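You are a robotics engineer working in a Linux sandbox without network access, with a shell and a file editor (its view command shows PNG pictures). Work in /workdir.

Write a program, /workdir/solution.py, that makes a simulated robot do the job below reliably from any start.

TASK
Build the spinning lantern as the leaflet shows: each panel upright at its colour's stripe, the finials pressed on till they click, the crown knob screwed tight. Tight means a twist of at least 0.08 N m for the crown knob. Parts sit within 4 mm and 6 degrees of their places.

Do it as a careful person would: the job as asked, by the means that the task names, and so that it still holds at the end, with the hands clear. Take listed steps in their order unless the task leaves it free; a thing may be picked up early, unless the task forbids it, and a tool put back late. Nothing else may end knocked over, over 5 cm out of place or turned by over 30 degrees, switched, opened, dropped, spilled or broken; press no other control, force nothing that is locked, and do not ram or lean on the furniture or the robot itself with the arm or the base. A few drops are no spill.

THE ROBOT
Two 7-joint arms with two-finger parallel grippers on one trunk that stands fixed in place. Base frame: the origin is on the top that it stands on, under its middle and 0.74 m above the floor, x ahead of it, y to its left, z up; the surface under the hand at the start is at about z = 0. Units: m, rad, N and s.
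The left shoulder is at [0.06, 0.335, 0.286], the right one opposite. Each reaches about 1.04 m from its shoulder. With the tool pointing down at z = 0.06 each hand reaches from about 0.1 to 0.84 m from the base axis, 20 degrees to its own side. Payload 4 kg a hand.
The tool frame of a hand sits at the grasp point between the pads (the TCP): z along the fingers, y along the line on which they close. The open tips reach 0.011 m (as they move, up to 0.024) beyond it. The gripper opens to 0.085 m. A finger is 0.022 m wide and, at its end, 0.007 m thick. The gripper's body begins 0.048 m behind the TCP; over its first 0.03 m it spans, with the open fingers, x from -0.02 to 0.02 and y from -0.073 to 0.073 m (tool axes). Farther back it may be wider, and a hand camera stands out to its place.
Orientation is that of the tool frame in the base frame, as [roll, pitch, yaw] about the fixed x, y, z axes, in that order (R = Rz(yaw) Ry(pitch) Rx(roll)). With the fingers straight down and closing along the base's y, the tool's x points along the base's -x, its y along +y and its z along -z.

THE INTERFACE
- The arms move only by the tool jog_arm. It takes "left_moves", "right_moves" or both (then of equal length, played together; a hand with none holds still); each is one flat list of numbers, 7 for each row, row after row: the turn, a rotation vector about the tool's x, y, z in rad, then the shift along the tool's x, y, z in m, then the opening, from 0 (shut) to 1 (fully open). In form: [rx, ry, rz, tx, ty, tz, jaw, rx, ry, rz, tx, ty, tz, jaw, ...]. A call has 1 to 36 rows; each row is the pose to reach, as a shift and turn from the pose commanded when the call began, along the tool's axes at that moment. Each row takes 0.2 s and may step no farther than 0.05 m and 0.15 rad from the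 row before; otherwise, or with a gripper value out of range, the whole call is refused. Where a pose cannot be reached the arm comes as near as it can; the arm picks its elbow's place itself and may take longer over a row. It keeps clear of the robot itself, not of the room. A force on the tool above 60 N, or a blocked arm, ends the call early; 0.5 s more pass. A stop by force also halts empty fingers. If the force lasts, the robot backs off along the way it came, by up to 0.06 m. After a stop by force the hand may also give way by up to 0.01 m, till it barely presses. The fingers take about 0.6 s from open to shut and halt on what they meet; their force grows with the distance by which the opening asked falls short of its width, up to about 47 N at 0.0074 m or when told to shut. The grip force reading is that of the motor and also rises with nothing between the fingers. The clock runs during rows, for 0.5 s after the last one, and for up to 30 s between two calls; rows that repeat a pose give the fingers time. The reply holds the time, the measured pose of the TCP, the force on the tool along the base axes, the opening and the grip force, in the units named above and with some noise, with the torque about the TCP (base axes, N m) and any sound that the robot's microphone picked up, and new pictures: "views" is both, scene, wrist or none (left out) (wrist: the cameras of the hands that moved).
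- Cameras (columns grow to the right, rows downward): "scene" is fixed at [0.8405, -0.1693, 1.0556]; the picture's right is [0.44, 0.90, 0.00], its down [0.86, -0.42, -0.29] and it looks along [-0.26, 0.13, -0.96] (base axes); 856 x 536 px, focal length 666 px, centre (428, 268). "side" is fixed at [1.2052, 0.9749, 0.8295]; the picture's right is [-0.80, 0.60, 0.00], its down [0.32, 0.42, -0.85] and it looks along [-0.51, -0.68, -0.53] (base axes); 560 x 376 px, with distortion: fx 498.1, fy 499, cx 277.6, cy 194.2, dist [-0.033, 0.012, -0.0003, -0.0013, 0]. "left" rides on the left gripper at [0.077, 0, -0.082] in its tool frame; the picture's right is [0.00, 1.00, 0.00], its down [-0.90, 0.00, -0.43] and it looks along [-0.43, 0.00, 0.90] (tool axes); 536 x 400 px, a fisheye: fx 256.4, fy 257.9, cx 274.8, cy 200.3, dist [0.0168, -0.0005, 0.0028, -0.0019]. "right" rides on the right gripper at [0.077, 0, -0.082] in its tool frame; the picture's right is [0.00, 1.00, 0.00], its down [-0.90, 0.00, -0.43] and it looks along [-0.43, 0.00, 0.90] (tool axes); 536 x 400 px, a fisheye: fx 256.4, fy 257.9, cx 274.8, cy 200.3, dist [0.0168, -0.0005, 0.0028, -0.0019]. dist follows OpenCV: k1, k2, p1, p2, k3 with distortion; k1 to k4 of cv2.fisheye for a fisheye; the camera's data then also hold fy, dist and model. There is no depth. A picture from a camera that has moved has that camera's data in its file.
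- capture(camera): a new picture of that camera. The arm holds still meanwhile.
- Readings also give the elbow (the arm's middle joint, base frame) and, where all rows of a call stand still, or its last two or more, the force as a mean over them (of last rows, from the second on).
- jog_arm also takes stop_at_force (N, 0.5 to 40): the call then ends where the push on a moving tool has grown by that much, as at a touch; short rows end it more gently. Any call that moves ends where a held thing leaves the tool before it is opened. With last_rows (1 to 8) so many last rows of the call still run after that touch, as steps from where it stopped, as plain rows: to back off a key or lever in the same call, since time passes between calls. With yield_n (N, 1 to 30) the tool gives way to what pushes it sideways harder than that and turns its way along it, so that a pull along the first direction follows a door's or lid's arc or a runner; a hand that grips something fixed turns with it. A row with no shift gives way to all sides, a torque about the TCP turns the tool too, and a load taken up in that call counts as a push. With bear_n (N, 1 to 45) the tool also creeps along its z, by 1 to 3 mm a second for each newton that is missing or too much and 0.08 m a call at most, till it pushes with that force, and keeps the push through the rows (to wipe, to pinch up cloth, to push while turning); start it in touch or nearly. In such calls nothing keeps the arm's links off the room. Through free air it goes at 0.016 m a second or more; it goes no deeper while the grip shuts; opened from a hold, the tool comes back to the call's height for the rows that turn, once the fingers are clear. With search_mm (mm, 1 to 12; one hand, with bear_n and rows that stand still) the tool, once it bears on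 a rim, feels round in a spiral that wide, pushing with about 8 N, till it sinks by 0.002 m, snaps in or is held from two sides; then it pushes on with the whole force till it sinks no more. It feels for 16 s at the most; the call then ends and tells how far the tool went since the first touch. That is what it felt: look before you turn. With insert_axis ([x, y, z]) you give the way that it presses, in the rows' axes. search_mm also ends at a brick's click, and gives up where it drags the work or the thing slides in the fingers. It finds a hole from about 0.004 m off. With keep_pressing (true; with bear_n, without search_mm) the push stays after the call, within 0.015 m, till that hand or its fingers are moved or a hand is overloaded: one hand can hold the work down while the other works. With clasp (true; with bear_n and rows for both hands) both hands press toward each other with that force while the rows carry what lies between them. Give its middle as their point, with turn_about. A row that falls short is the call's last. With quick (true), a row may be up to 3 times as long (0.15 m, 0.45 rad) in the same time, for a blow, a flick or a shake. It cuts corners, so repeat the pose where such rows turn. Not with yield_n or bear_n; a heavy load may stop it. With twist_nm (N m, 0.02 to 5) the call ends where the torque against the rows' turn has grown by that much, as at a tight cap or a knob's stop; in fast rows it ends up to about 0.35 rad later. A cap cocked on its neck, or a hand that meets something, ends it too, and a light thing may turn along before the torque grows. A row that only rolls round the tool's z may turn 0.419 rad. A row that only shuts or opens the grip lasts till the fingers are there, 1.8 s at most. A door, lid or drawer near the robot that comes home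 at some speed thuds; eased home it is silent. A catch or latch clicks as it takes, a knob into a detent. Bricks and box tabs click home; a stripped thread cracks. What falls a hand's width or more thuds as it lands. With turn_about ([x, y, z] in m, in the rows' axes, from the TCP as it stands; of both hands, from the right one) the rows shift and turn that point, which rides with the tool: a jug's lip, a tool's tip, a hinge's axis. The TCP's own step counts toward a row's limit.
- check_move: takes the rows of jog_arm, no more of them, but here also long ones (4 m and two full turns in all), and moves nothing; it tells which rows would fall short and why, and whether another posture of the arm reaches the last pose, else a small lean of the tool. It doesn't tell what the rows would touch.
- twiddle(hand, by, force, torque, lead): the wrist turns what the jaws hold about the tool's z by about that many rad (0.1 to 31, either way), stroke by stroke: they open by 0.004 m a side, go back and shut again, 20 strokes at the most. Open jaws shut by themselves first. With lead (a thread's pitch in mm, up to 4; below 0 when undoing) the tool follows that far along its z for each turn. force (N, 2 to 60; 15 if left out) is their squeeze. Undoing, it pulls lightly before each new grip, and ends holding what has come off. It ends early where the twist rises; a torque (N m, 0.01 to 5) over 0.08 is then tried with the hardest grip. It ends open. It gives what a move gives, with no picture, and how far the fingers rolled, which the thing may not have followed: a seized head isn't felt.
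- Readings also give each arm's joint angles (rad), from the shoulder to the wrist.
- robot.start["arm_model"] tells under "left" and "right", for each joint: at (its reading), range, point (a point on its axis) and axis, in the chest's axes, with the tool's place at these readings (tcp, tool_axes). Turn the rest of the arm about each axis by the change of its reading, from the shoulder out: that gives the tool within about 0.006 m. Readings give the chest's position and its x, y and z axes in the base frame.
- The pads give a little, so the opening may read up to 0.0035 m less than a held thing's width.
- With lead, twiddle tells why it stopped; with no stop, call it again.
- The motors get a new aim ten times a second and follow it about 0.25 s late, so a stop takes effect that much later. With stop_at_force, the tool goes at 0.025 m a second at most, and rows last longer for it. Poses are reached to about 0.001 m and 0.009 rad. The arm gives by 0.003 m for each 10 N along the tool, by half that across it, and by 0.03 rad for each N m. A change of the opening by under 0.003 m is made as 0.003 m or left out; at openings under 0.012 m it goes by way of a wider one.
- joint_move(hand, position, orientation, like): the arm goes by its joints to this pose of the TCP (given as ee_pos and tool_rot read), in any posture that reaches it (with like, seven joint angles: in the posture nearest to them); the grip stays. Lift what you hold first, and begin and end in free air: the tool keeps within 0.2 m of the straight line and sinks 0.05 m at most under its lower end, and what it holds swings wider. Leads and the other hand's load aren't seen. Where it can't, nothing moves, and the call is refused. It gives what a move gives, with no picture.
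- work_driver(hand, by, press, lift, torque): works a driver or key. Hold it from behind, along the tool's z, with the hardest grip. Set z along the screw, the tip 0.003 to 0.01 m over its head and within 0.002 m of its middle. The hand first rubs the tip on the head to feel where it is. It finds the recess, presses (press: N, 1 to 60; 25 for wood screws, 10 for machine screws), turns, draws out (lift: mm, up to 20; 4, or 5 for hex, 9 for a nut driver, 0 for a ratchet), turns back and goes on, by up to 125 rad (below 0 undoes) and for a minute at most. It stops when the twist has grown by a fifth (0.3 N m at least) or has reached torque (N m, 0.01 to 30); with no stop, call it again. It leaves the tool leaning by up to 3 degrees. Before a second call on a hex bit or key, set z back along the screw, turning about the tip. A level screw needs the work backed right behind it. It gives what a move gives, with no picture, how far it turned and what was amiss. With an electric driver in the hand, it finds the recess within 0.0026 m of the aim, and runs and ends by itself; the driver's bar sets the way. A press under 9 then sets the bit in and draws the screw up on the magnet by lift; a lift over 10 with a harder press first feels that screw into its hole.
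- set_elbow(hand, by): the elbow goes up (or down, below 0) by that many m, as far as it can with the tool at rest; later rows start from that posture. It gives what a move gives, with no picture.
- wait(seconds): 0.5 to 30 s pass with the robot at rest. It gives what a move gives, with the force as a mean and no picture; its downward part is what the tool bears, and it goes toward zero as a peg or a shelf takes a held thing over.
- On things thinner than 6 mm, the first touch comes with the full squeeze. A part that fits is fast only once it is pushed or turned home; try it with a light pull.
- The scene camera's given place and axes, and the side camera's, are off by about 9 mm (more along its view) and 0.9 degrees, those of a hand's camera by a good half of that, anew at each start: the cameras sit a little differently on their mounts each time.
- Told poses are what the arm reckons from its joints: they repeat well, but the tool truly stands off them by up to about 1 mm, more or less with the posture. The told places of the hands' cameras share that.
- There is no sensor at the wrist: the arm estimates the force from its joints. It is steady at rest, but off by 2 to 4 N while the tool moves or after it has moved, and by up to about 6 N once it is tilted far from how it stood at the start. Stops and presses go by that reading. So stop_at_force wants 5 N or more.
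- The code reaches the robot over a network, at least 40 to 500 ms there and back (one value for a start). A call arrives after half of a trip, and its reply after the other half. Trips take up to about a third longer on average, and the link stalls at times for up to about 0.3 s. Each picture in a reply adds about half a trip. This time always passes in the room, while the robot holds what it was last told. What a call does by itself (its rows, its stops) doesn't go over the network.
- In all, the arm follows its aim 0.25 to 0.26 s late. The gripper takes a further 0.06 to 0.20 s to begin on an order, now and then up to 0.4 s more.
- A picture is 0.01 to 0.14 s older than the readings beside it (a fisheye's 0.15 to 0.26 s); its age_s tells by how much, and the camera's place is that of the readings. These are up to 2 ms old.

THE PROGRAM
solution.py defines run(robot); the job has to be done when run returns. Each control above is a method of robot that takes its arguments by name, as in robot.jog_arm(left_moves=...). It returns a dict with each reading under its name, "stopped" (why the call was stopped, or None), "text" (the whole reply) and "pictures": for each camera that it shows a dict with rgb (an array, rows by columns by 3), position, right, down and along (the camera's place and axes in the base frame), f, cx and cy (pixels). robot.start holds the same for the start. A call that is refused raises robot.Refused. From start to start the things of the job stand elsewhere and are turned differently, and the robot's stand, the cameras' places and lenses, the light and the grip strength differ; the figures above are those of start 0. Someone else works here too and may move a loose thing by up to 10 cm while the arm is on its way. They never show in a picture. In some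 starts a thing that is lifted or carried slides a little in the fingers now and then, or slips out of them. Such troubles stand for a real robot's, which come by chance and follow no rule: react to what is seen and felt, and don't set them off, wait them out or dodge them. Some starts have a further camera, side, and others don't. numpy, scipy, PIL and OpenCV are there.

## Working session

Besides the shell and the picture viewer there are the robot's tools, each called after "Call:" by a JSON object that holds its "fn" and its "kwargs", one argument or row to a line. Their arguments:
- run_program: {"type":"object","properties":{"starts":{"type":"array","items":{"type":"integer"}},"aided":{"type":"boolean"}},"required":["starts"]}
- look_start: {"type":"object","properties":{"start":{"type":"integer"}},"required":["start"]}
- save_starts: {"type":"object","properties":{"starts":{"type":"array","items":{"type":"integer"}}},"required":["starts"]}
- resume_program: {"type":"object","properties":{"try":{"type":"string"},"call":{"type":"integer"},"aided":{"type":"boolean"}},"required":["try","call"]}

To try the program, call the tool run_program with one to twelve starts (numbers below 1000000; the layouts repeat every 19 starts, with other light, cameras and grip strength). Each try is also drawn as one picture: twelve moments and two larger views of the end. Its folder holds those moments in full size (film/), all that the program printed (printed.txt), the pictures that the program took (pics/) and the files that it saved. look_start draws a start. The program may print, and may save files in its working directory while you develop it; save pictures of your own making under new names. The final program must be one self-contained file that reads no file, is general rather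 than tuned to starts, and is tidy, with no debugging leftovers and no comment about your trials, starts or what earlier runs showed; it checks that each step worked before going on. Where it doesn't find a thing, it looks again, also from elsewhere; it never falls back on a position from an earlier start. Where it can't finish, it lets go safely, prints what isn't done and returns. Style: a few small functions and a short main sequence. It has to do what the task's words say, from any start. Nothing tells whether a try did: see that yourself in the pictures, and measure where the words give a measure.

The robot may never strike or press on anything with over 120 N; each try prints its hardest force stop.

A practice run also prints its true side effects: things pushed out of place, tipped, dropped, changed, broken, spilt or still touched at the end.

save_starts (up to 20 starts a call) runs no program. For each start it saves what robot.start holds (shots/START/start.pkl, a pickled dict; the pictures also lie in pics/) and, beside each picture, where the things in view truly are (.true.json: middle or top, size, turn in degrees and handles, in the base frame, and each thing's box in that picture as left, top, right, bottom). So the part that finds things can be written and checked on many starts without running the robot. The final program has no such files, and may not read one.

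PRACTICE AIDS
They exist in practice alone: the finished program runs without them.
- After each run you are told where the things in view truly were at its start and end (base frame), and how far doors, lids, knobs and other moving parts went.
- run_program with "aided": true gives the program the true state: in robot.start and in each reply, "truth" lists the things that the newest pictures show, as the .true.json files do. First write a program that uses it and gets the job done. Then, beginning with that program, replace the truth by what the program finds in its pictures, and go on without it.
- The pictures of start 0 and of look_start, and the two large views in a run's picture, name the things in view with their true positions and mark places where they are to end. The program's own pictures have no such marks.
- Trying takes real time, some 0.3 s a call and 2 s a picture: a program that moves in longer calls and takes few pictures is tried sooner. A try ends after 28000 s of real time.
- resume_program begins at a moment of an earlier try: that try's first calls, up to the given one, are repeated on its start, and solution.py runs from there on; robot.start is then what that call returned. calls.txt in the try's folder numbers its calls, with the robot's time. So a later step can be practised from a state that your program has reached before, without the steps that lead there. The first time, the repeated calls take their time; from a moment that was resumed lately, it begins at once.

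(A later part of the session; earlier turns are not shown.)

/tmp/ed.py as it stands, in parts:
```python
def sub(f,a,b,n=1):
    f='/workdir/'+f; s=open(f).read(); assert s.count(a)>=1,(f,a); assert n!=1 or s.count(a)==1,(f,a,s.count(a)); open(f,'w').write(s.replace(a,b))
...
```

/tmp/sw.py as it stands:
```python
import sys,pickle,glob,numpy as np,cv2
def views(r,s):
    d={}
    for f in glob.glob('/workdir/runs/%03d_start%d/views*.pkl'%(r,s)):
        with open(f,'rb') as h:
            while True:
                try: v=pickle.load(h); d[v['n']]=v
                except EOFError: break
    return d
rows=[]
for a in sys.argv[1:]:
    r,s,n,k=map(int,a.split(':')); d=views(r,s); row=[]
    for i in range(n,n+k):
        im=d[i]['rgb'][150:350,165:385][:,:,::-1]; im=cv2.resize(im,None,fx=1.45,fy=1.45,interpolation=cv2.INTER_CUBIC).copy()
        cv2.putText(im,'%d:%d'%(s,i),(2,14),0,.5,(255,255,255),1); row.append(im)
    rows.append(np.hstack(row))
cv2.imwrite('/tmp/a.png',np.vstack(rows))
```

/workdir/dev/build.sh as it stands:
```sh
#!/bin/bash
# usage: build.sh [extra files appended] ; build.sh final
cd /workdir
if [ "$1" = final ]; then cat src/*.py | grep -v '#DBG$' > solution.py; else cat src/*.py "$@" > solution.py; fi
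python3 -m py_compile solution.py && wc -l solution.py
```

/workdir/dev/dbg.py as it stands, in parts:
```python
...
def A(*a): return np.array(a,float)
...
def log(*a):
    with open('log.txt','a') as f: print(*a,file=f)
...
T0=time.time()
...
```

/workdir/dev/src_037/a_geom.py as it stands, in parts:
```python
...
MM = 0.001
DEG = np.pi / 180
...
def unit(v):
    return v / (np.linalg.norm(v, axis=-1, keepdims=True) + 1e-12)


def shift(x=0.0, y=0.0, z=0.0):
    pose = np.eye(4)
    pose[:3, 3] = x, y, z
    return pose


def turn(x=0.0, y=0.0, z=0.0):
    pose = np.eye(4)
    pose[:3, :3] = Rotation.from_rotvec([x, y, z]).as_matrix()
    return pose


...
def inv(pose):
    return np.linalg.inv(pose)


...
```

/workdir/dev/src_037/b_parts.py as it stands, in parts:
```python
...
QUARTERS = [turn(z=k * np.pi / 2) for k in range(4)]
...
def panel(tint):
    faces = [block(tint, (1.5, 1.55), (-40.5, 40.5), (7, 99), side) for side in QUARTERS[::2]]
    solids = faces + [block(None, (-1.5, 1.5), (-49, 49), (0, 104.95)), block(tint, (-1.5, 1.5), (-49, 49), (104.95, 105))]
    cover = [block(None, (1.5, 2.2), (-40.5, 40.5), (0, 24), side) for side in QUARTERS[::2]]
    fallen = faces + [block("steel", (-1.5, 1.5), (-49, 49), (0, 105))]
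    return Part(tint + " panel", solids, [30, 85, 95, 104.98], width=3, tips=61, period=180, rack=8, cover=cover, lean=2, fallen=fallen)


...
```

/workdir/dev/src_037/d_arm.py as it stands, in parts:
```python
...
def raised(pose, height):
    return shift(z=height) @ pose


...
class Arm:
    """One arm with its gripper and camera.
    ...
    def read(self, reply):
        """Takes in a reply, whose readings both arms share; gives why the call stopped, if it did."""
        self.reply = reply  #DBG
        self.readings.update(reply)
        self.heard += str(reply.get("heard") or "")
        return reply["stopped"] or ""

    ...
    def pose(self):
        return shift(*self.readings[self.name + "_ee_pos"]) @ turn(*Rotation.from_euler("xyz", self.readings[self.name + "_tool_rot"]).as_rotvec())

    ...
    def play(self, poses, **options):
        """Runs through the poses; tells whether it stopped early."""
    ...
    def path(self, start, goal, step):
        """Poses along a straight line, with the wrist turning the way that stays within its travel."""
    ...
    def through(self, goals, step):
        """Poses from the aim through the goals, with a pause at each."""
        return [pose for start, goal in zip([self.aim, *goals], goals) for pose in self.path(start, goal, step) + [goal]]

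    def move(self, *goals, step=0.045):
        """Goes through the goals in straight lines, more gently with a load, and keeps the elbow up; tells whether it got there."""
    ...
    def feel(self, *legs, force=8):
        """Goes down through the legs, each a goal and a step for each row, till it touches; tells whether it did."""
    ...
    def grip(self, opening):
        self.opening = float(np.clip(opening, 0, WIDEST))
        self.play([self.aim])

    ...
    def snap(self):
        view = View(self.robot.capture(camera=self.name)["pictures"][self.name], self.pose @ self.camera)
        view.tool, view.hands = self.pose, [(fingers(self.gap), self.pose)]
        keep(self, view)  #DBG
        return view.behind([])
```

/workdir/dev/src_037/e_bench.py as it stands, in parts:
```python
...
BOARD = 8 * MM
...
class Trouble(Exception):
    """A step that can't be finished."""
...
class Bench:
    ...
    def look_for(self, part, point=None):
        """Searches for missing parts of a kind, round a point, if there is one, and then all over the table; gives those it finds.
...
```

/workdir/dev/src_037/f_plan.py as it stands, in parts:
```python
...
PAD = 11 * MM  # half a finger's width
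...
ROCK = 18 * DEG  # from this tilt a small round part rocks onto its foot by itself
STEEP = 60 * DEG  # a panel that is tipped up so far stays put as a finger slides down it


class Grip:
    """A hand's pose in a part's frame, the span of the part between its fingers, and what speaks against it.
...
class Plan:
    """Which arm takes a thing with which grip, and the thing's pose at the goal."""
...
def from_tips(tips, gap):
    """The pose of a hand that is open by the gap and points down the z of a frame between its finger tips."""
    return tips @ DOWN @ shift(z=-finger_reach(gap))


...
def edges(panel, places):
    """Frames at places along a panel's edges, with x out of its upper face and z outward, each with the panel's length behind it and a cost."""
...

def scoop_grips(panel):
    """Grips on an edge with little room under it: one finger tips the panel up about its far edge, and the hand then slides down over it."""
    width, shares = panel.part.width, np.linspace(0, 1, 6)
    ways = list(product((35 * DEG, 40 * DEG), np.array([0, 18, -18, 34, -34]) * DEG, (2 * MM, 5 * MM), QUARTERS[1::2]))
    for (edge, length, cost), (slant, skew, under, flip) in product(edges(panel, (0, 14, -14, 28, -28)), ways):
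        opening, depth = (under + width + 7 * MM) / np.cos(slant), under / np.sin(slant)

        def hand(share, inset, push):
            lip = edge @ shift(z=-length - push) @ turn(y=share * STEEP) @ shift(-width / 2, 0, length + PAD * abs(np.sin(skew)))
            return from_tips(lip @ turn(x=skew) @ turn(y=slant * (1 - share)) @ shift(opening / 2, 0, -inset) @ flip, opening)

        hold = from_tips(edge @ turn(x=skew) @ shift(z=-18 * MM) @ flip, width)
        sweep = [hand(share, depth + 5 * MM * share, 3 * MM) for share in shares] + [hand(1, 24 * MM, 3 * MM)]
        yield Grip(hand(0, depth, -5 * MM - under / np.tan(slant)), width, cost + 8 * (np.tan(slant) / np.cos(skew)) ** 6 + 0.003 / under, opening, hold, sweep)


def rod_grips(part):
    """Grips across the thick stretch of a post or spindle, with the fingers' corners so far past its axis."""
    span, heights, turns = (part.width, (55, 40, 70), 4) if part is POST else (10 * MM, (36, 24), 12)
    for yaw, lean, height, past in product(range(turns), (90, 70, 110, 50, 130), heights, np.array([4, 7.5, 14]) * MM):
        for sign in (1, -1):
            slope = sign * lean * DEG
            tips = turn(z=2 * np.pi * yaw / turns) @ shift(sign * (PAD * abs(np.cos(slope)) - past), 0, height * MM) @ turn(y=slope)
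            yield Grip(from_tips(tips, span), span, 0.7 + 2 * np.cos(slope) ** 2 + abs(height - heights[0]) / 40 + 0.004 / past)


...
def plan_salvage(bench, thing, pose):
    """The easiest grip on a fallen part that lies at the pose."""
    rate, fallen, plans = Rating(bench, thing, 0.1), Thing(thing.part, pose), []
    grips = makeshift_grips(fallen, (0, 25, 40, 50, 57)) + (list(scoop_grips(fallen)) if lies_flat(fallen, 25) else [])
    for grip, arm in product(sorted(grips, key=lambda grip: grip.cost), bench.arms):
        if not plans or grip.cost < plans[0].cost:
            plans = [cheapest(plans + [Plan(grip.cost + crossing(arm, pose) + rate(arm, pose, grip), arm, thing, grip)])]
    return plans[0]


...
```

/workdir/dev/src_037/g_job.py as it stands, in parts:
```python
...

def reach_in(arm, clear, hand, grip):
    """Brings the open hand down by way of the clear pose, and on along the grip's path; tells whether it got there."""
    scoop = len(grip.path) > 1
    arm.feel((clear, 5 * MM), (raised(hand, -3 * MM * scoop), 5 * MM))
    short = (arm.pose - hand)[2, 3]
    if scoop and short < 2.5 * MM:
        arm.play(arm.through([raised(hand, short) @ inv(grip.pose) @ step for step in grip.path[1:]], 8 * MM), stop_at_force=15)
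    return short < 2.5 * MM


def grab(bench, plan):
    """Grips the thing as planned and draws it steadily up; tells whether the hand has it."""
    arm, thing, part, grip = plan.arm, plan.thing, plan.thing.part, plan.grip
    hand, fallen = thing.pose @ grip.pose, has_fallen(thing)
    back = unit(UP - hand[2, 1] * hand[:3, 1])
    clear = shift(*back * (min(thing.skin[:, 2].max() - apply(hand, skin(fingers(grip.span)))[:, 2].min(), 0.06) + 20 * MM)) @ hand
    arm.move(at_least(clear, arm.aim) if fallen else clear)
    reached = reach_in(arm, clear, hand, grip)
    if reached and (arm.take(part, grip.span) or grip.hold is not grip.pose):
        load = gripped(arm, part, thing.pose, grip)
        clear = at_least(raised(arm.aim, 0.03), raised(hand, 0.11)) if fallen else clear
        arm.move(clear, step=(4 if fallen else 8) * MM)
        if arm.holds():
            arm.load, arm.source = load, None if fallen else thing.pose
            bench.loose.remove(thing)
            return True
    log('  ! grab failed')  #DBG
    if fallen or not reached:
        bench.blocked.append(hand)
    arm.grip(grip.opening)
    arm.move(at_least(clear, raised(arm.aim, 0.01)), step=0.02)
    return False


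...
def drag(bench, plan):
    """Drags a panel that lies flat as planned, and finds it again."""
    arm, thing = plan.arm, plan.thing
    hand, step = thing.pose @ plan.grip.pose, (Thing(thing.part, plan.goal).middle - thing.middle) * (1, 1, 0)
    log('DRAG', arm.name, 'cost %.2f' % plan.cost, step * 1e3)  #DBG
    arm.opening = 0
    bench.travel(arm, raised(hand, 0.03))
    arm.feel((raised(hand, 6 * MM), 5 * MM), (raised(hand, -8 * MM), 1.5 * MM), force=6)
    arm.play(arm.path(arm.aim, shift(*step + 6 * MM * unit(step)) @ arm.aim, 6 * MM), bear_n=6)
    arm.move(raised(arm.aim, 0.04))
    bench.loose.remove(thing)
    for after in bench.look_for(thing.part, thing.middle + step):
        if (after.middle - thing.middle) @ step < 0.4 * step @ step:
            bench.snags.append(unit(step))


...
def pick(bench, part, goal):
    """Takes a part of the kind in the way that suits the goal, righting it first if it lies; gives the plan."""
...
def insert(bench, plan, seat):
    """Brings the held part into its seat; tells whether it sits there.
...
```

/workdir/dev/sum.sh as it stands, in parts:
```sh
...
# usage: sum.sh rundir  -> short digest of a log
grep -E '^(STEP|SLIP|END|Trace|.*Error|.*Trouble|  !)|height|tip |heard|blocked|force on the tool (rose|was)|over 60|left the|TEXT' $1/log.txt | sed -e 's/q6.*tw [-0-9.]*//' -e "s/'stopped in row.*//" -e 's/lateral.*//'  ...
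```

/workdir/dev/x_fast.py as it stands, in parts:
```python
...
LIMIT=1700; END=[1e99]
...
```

```bash
cd /workdir && cat > /tmp/sw2.py <<'E'
exec(open('/tmp/sw.py').read().split('rows=[]')[0])
ims=[]
for a in sys.argv[1:]:
    r,s,n=map(int,a.split(':')); d=views(r,s)
    im=d[n]['rgb'][205:305,225:325][:,:,::-1]; im=(255*(im/255.)**.6).astype(np.uint8); im=cv2.resize(im,None,fx=4,fy=4,interpolation=cv2.INTER_CUBIC).copy()
    cv2.putText(im,a,(2,14),0,.5,(255,255,255),1); ims.append(im)
cv2.imwrite('/tmp/a.png',np.vstack([np.hstack(ims[i:i+4]) for i in range(0,len(ims),4)]))
E
python3 /tmp/sw2.py 36:72:129 36:72:130 36:90:96 36:90:97 37:105:72 37:105:129 37:99:68 37:94:68; awk '/view 71/{f=1} f' runs/037_start105/log.txt | head -12 | cut -c1-200 | sed -e 's/q6.*tw [-0-9.]*//'
```

```text
  view 71 left
  fit sight blue panel v71 sup 0.70/283 d [0.1 0.5 -0.7 | 0.1 0.3 0.1] at [721.8 -56.1 9.4 | -120.0 15.2 119.4]
  fit both blue panel v71 sup 0.86/1038 d [-0.1 0.0 -0.1 | 0.0 0.2 -0.1] at [721.3 -55.4 9.6 | -119.8 15.0 119.5]
    l #252 play2  t 555.4 p [0.6928 0.046  0.0685] err [-0.2 -1.1 0.6 | -0.3 0.2 0.1] gap 0.014 0.0 F [ 1.3  1.8 -0.3]   
    l #253 play12 {'stop_at_force': 8} t 558.5 p [0.6883 0.0261 0.0254] err [0.4 1.3 -2.2 | -0.2 0.2 0.2] gap 0.014 0.1 F [-0.4  4.   2.1]   
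REACH scoop -0.7 sl 35 sk 0
    l #254 play7 {'stop_at_force': 15} t 561.0 p [0.6838 0.0099 0.0466] err [0.0 0.8 0.3 | 0.0 0.2 -0.0] gap 0.014 0.0 F [-1.4  1.  -0.4]   
  view 72 left
    l #256 play19 {'stop_at_force': 15} t 567.1 p [ 0.6683 -0.0505  0.0967] err [-0.1 0.3 0.6 | -0.2 0.1 0.1] gap 0.014 0.0 F [ 0.   1.  -1.7]   
  view 73 left
    l #258 play1  t 568.7 p [ 0.6685 -0.0503  0.0971] err [0.0 0.2 0.1 | -0.2 0.1 0.1] gap 0.0 32.6 F [-0.1  1.1 -1.7]   
    l #259 play11  t 571.7 p [ 0.6685 -0.0501  0.1366] err [-0.0 0.3 -0.4 | -0.2 0.2 0.1] gap 0.0 32.9 F [-0.3  1.6  0.3]   
```

View /tmp/a.png

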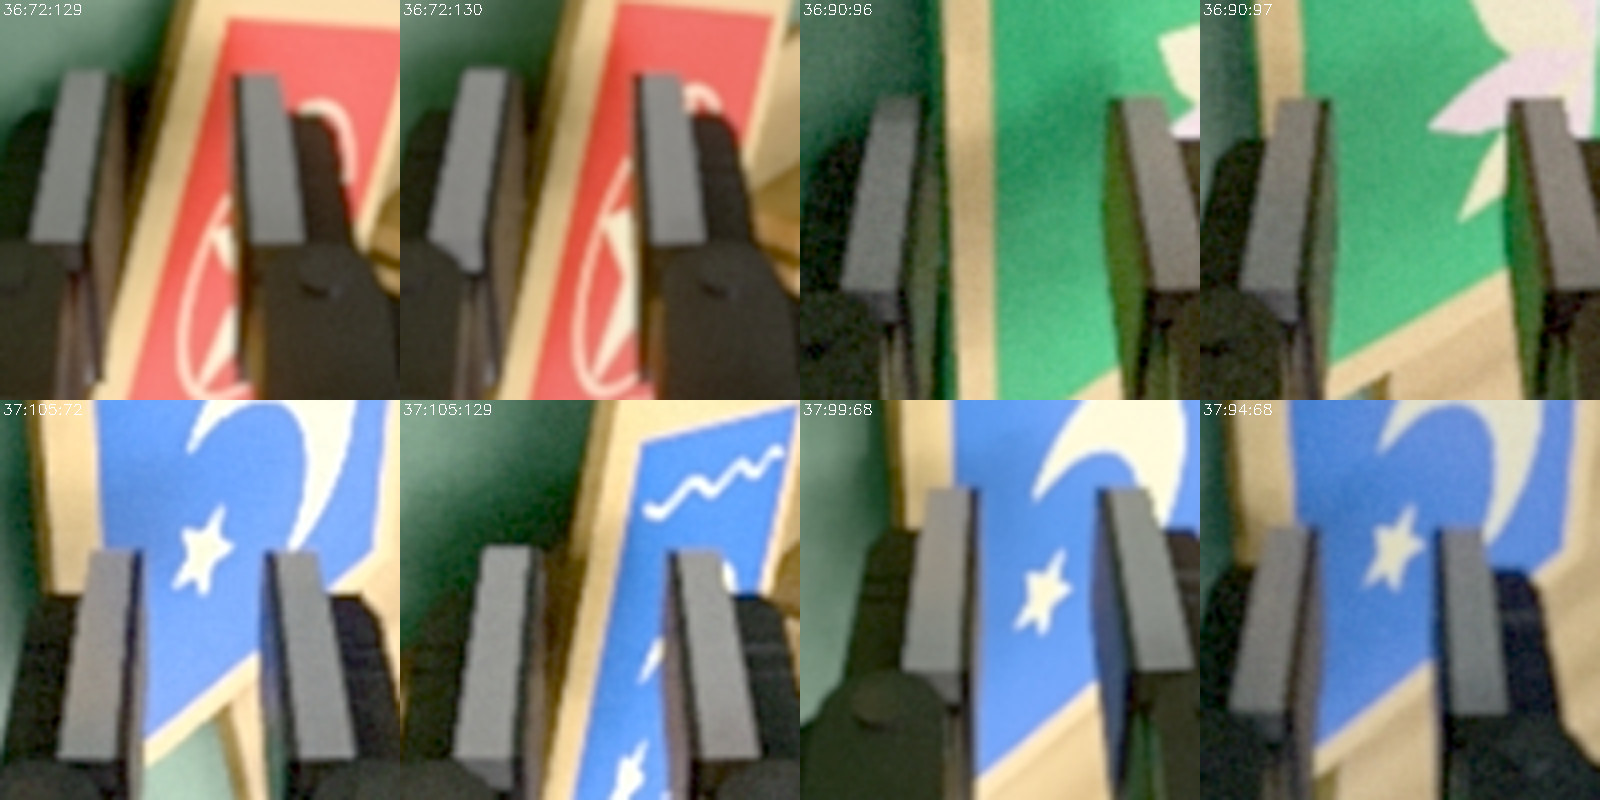

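```bash
cd /workdir; cat dev/resume.sh; tail -22 dev/dbg.py | cut -c1-220; cat dev/x_s.py | cut -c1-200; sed -n '240,252p' runs/037_start105/calls.txt | cut -c1-100
```

```text
#!/bin/bash
# usage: resume.sh run_dir step [extra]  -> builds solution.py that resumes there, prints the call number
cd /workdir; f=$(printf "%s/state%02d.pkz" $1 $2); echo "RESUME='$(base64 -w0 $f)'" > /tmp/res.py; dev/build.sh dev/dbg.py /tmp/res.py $3; grep "^STEP $2 " $1/log.txt
    bench.seats=leaflet(bench)
    for s in bench.seats:
        for p,i in d['seats']:
            if i is not None and T[i].part is s.part and np.linalg.norm((p-s.pose)[:3,3])<.005: s.thing=T[i]
RESUME=None
def build(bench):
    if bench.plinth is None:
        bench.survey(); bench.seats=leaflet(bench)
    for seat in bench.seats:
        if seat.thing is not None: continue
        if seat.part is ROOF: centre_vane(bench, next(thing for thing in bench.built if thing.part is VANE))
        mount(bench, seat)
T0=time.time()
def run(robot):
    bench=Bench(Counted(robot))
    if RESUME: restore(bench,pickle.loads(zlib.decompress(base64.b64decode(RESUME))))
    for job in (build,clear_hands):
        try: job(bench)
        except Trouble as t: print('Not done:',t); log('TROUBLE',t)
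        except Exception:
            log(traceback.format_exc()); print(traceback.format_exc()[-400:])
    log('END wall %.0f'%(time.time()-T0))
# harness: the step's part has fallen near SPOT; mounts just that one
SPOT=A(.63,-.054,.01)
def build(bench):
    for a in bench.arms: a.aim=a.pose; a.opening=a.gap
    seat=next(s for s in bench.seats if s.thing is None)
    bench.loose=[t for t in bench.loose if t.part is not seat.part]
    bench.look_for(seat.part,SPOT)
    mount(bench,seat); print('mounted')
240 516.3 s jog_arm
241 517.5 s jog_arm
242 520.1 s jog_arm
243 520.4 s capture
244 522.4 s jog_arm
245 522.7 s capture
246 524.6 s jog_arm
247 524.8 s capture
248 546.4 s jog_arm
249 552.0 s jog_arm
250 553.4 s set_elbow
251 553.6 s capture
252 555.4 s jog_arm
```

```bash
cd /workdir && python3 - <<'E'
import sys; sys.path.insert(0,'/tmp')
from ed import *
s=open('src/f_plan.py').read()
a=s.index('def scoop_grips(panel):'); b=s.index('def rod_grips(part):')
new='''def nip_grips(panel):
    """Grips on an edge with just a board's height of room under it: the barely open fingers come down beside it and move in over it."""
    width, ways = panel.part.width, list(product(np.array(NIP_SLANTS) * DEG, np.array([0, 18, -18, 34, -34]) * DEG, QUARTERS[1::2]))
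    for (edge, _, cost), (slant, skew, flip) in product(edges(panel, (0, 14, -14, 28, -28)), ways):
        under = BOARD - 0.3 * MM - 7 * MM * np.cos(slant)
        opening, depth = (under + width + 1.5 * MM) / np.cos(slant), under / np.sin(slant)
        mouth = shift(-width / 2, 0, PAD * abs(np.sin(skew))) @ turn(x=skew) @ turn(y=slant) @ shift(opening / 2, 0, -depth) @ flip
        first, last = (from_tips(edge @ shift(z=out) @ mouth, opening) for out in (5 * MM + under / np.tan(slant), -3 * MM))
        hold = from_tips(edge @ turn(x=skew) @ shift(z=-depth) @ flip, width)
        yield Grip(first, width, cost + 2 + (slant / (45 * DEG)) ** 4 + 3 * skew ** 2, opening, hold, [last])


'''
open('src/f_plan.py','w').write(s[:a]+new+s[b:])
sub('src/f_plan.py',"STEEP = 60 * DEG  # a panel that is tipped up so far stays put as a finger slides down it\n","NIP_SLANTS = (35, 42, 49)\n",1)
sub('src/f_plan.py',"list(scoop_grips(fallen))","list(nip_grips(fallen))",1)
s=open('src/g_job.py').read()
a=s.index('def reach_in('); b=s.index('def grab(')
new='''def reach_in(arm, clear, hand, grip):
    """Brings the open hand down by way of the clear pose, and for a nip from the table's top on over the edge; tells whether it got there."""
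    nip = len(grip.path) > 1
    arm.feel((clear, 5 * MM), (raised(hand, -2 * MM * nip), 5 * MM))
    short = (arm.pose - hand)[2, 3]
    if nip and short < 2.5 * MM:
        arm.play(arm.through([raised(hand, short) @ inv(grip.pose) @ step for step in grip.path], 3 * MM), stop_at_force=15)
    return short < 2.5 * MM


'''
open('src/g_job.py','w').write(s[:a]+new+s[b:])
sub('src/g_job.py',"    arm.play(arm.path(arm.aim, shift(*step + 6 * MM * unit(step)) @ arm.aim, 6 * MM), bear_n=6)\n",
"    way = step + 6 * MM * unit(step)\n    arm.play(arm.path(arm.aim, shift(*way) @ arm.aim, max(6 * MM, np.linalg.norm(way) / 35)), bear_n=6)\n",1)
E
cat > dev/x_nip.py <<'E'
# harness: the step's panel lies near SPOT; nips it again and again at different slants, laying it back each time
SPOT=A(.67,-.05,.01); CYCLE=[35,45,55,40,50,60]; N=[0]; AT=[None]; LIMIT=1300
_take=Arm.take
def take(self,part,span):
    self.snap(); AT[0]=self.aim; r=_take(self,part,span); self.snap(); log('SHUT gap %.1f'%(self.gap*1e3),self.readings[self.name+'_ft_force']); return r
Arm.take=take
_reach=reach_in
def reach_in(arm,clear,hand,grip):
    r=_reach(arm,clear,hand,grip)
    log('REACH', 'nip' if len(grip.path)>1 else 'wedge','%.1f'%((arm.pose-hand)[2,3]*1e3),'sl %.0f sk %.0f' % (np.arcsin(abs(grip.pose[0,2]))/DEG, np.arctan(np.divide(*sorted(abs(grip.pose[1:3,2]))))/DEG)); return r
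_grab=grab
def grab(bench,plan):
    global NIP_SLANTS
    if time.time()-T0>LIMIT: raise Trouble('time')
    r=_grab(bench,plan); N[0]+=1; NIP_SLANTS=(CYCLE[N[0]%len(CYCLE)],); bench.blocked=[]
    return r
def regrip(bench,arm,goal): return Plan(0,arm,arm.held,None,goal)
def build(bench):
    global NIP_SLANTS
    NIP_SLANTS=(CYCLE[0],)
    for a in bench.arms: a.aim=a.pose; a.opening=a.gap
    seat=next(s for s in bench.seats if s.thing is None); part=seat.part
    bench.loose=[t for t in bench.loose if t.part is not part]
    bench.look_for(part,SPOT)
    while True:
        arm=pick(bench,part,bench.plinth.pose@seat.pose).arm; log('SALVAGED',part.name,'gap %.1f'%(arm.gap*1e3)); arm.snap()
        arm.feel((raised(AT[0],.012),.004)); arm.load=None; arm.grip(.022)
        out=arm.aim@shift(z=-.02); arm.move(out,raised(out,.04)); log('DROP'); bench.look_for(part,AT[0][:3,3])
E
grep "^STEP 9" runs/037_start105/log.txt; ls runs/037_start105/state*; cat > /tmp/mk9.py <<'E'
# state for step 9 from step 8's: the last post counts as built
import pickle,zlib,sys,numpy as np
exec(open('/workdir/dev/ld.py').read())
r=sys.argv[1]; d=pickle.loads(zlib.decompress(open(r+'/state08.pkz','rb').read()))
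T=d['things']; i=[k for k,(n,p) in enumerate(T[:d['nloose']]) if n=='post'][0]; T.pop(i); d['nloose']-=1
pl=T[d['nloose']][1]; seats=[(p,None if k is None else k-1) for p,k in d['seats']]
T.append(('post',pl@seats[8][0])); seats[8]=(seats[8][0],len(T)-1); d['seats']=seats
open(r+'/state09.pkz','wb').write(zlib.compress(pickle.dumps(d)))
E
python3 /tmp/mk9.py runs/037_start105 && dev/resume.sh runs/037_start105 9 dev/x_nip.py; awk '/^DRAG/{f=1} f' runs/037_start105/log.txt | grep -E "^    r " | head -7 | cut -c1-60
```

```text
STEP 9 blue panel call 219 wall 756
runs/037_start105/state00.pkz
runs/037_start105/state01.pkz
runs/037_start105/state02.pkz
runs/037_start105/state03.pkz
runs/037_start105/state04.pkz
runs/037_start105/state05.pkz
runs/037_start105/state06.pkz
runs/037_start105/state07.pkz
runs/037_start105/state08.pkz
1951 solution.py
STEP 9 blue panel call 219 wall 756
    r #238 play11  t 506.5 p [ 0.5174 -0.0444  0.0654] err [
    r #239 play15 {'stop_at_force': 6} t 509.9 p [ 0.517  -0
    r #240 play28 {'bear_n': 6} t 516.3 p [ 0.6838 -0.0424  
    r #241 play2  t 517.5 p [ 0.6844 -0.0442  0.0707] err [0
    r #242 play9  t 520.1 p [ 0.6181 -0.0942  0.2085] err [-
    r #244 play6  t 522.4 p [0.6197 0.0058 0.2096] err [0.2 
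    r #246 play5  t 524.6 p [ 0.6603 -0.0439  0.2096] err [0
```

Call:
{"fn": "resume_program", "kwargs": {
  "try": "037_start105",
  "call": 241
}}

```text
start 105: the program ran to its end; ended at 887 s after 105 calls; force stops 0; side effects: none; picture: runs/038_start105/film.png
truly, at the start (base frame, m): lantern plinth middle [0.552, 0.107, 0.013], turned -82.0 degrees; battery tea light middle [0.712, -0.179, 0.014], turned 100.0 degrees; battery tea light middle [0.665, -0.058, 0.019], turned 90.0 degrees; lantern spindle middle [0.556, 0.269, 0.068], turned 93.0 degrees; picture drum middle [0.587, -0.09, 0.028], turned 90.0 degrees; vane wheel middle [0.482, -0.052, 0.018], turned -124.0 degrees; grooved post middle [0.66, 0.275, 0.082], turned 93.0 degrees; grooved post middle [0.608, 0.272, 0.082], turned 93.0 degrees; grooved post middle [0.504, 0.267, 0.082], turned 93.0 degrees; grooved post middle [0.452, 0.264, 0.082], turned 93.0 degrees; red lantern panel middle [0.65, -0.225, 0.061], turned 90.0 degrees; yellow lantern panel middle [0.592, -0.225, 0.061], turned 90.0 degrees; green lantern panel middle [0.534, -0.225, 0.061], turned 90.0 degrees; blue lantern panel middle [0.476, -0.225, 0.061], turned 90.0 degrees; roof frame middle [0.459, 0.475, 0.023], turned 71.0 degrees; corner finial middle [0.658, 0.335, 0.019], turned 93.0 degrees
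truly, at the end (base frame, m): lantern plinth middle [0.552, 0.107, 0.013], turned -82.0 degrees; battery tea light middle [0.549, 0.136, 0.029], turned -173.0 degrees; battery tea light middle [0.556, 0.08, 0.029], turned 67.0 degrees; lantern spindle middle [0.552, 0.107, 0.068], turned 33.0 degrees; picture drum middle [0.552, 0.107, 0.091], turned 88.0 degrees; vane wheel middle [0.552, 0.107, 0.121], turned -74.0 degrees; grooved post middle [0.614, 0.06, 0.081], turned 98.0 degrees; grooved post middle [0.599, 0.169, 0.081], turned 98.0 degrees; grooved post middle [0.505, 0.045, 0.081], turned 98.0 degrees; grooved post middle [0.49, 0.154, 0.081], turned 98.0 degrees; red lantern panel middle [0.651, -0.226, 0.061], turned 90.0 degrees; yellow lantern panel middle [0.593, -0.225, 0.061], turned 90.0 degrees; green lantern panel middle [0.535, -0.225, 0.061], turned 90.0 degrees; blue lantern panel middle [0.671, -0.064, 0.01], turned 75.0 degrees; roof frame middle [0.459, 0.475, 0.023], turned 71.0 degrees; corner finial middle [0.658, 0.335, 0.019], turned 93.0 degrees
Not done: time
```

```bash
cd /workdir; grep -E "^(PICK|REACH|SHUT|SALV|DRAG|  ! g|END)|left the tool" runs/038_start105/log.txt | sed -E 's/PICK blue panel (.).* cost ([0-9.]+) .* at (\[[^|]*).*/\n\1 \2 \3/; s/^    [lr] #.*stopped in row ([0-9]+).*/lost row \1/' | tr '\n' '|' | sed 's/||/\n/g' | cut -c1-220; grep -B2 -A3 SHUT runs/038_start105/log.txt | grep view | tr -d '\n'
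```

```text
|l 6.36 [721.4 -55.3 9.5 |REACH nip -0.3 sl 35 sk 0|SHUT gap 4.0 [-1.0, 1.1, 0.3]|SALVAGED blue panel gap 2.8|lost row 25
l 6.79 [718.4 -66.7 9.5 |REACH nip -1.5 sl 45 sk 0|SHUT gap 7.2 [0.3, 1.5, 0.1]|SALVAGED blue panel gap 3.2|lost row 25
l 15.70 [714.7 -80.5 9.5 |DRAG right cost 7.87 [10.7365 26.0964 -0.    ]
l 7.60 [725.9 -55.7 9.5 |REACH nip -1.1 sl 55 sk 0|lost row 1|SHUT gap 0.0 [-0.7, -0.8, 0.1]|  ! grab failed
l 6.75 [724.0 -65.2 9.5 |REACH nip -1.5 sl 40 sk 0|SHUT gap 5.6 [1.1, 0.2, 1.0]|SALVAGED blue panel gap 3.2|lost row 25
l 7.91 [719.8 -78.0 9.5 |END wall 1323|
  view 64 left  view 65 left  view 71 left  view 72 left  view 81 left  view 87 left  view 88 left
```

```bash
cd /workdir; ls; wc -l src/*.py; cat dev/build.sh
```

```text
__pycache__
dev
pics
runs
shots
solution.py
src
start0
  134 src/a_geom.py
   70 src/b_parts.py
  174 src/c_vision.py
  213 src/c_zfind.py
  171 src/d_arm.py
  283 src/e_bench.py
  283 src/f_plan.py
  526 src/g_job.py
 1854 total
12:10 added review (refit loose parts in look_for), watcher squint/facing, x prior .4 for racked, hold lost -> regrip. Test: resume 026_start69 367 (finial against knob), 026_start72 319 (panel swung 53 deg)
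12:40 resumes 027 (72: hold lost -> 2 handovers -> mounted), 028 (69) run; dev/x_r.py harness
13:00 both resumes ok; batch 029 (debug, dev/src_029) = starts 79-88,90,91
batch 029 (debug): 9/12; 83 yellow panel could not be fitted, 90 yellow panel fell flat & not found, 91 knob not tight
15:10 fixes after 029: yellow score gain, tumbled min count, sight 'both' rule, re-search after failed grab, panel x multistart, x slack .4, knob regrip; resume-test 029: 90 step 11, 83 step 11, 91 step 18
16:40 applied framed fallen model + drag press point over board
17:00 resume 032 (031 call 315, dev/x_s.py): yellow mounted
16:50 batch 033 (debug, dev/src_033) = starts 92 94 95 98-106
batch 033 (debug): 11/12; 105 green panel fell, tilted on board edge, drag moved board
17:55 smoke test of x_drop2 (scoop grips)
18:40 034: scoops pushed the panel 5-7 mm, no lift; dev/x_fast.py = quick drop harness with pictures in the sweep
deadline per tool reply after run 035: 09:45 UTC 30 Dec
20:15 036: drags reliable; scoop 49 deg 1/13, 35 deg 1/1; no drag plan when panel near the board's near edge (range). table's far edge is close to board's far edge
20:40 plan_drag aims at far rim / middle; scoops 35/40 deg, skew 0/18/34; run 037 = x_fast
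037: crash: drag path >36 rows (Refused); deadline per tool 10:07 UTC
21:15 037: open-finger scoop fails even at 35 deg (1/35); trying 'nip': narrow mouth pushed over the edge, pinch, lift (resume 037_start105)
#!/bin/bash
# usage: build.sh [extra files appended] ; build.sh final
cd /workdir
if [ "$1" = final ]; then cat src/*.py | grep -v '#DBG$' > solution.py; else cat src/*.py "$@" > solution.py; fi
python3 -m py_compile solution.py && wc -l solution.py
```

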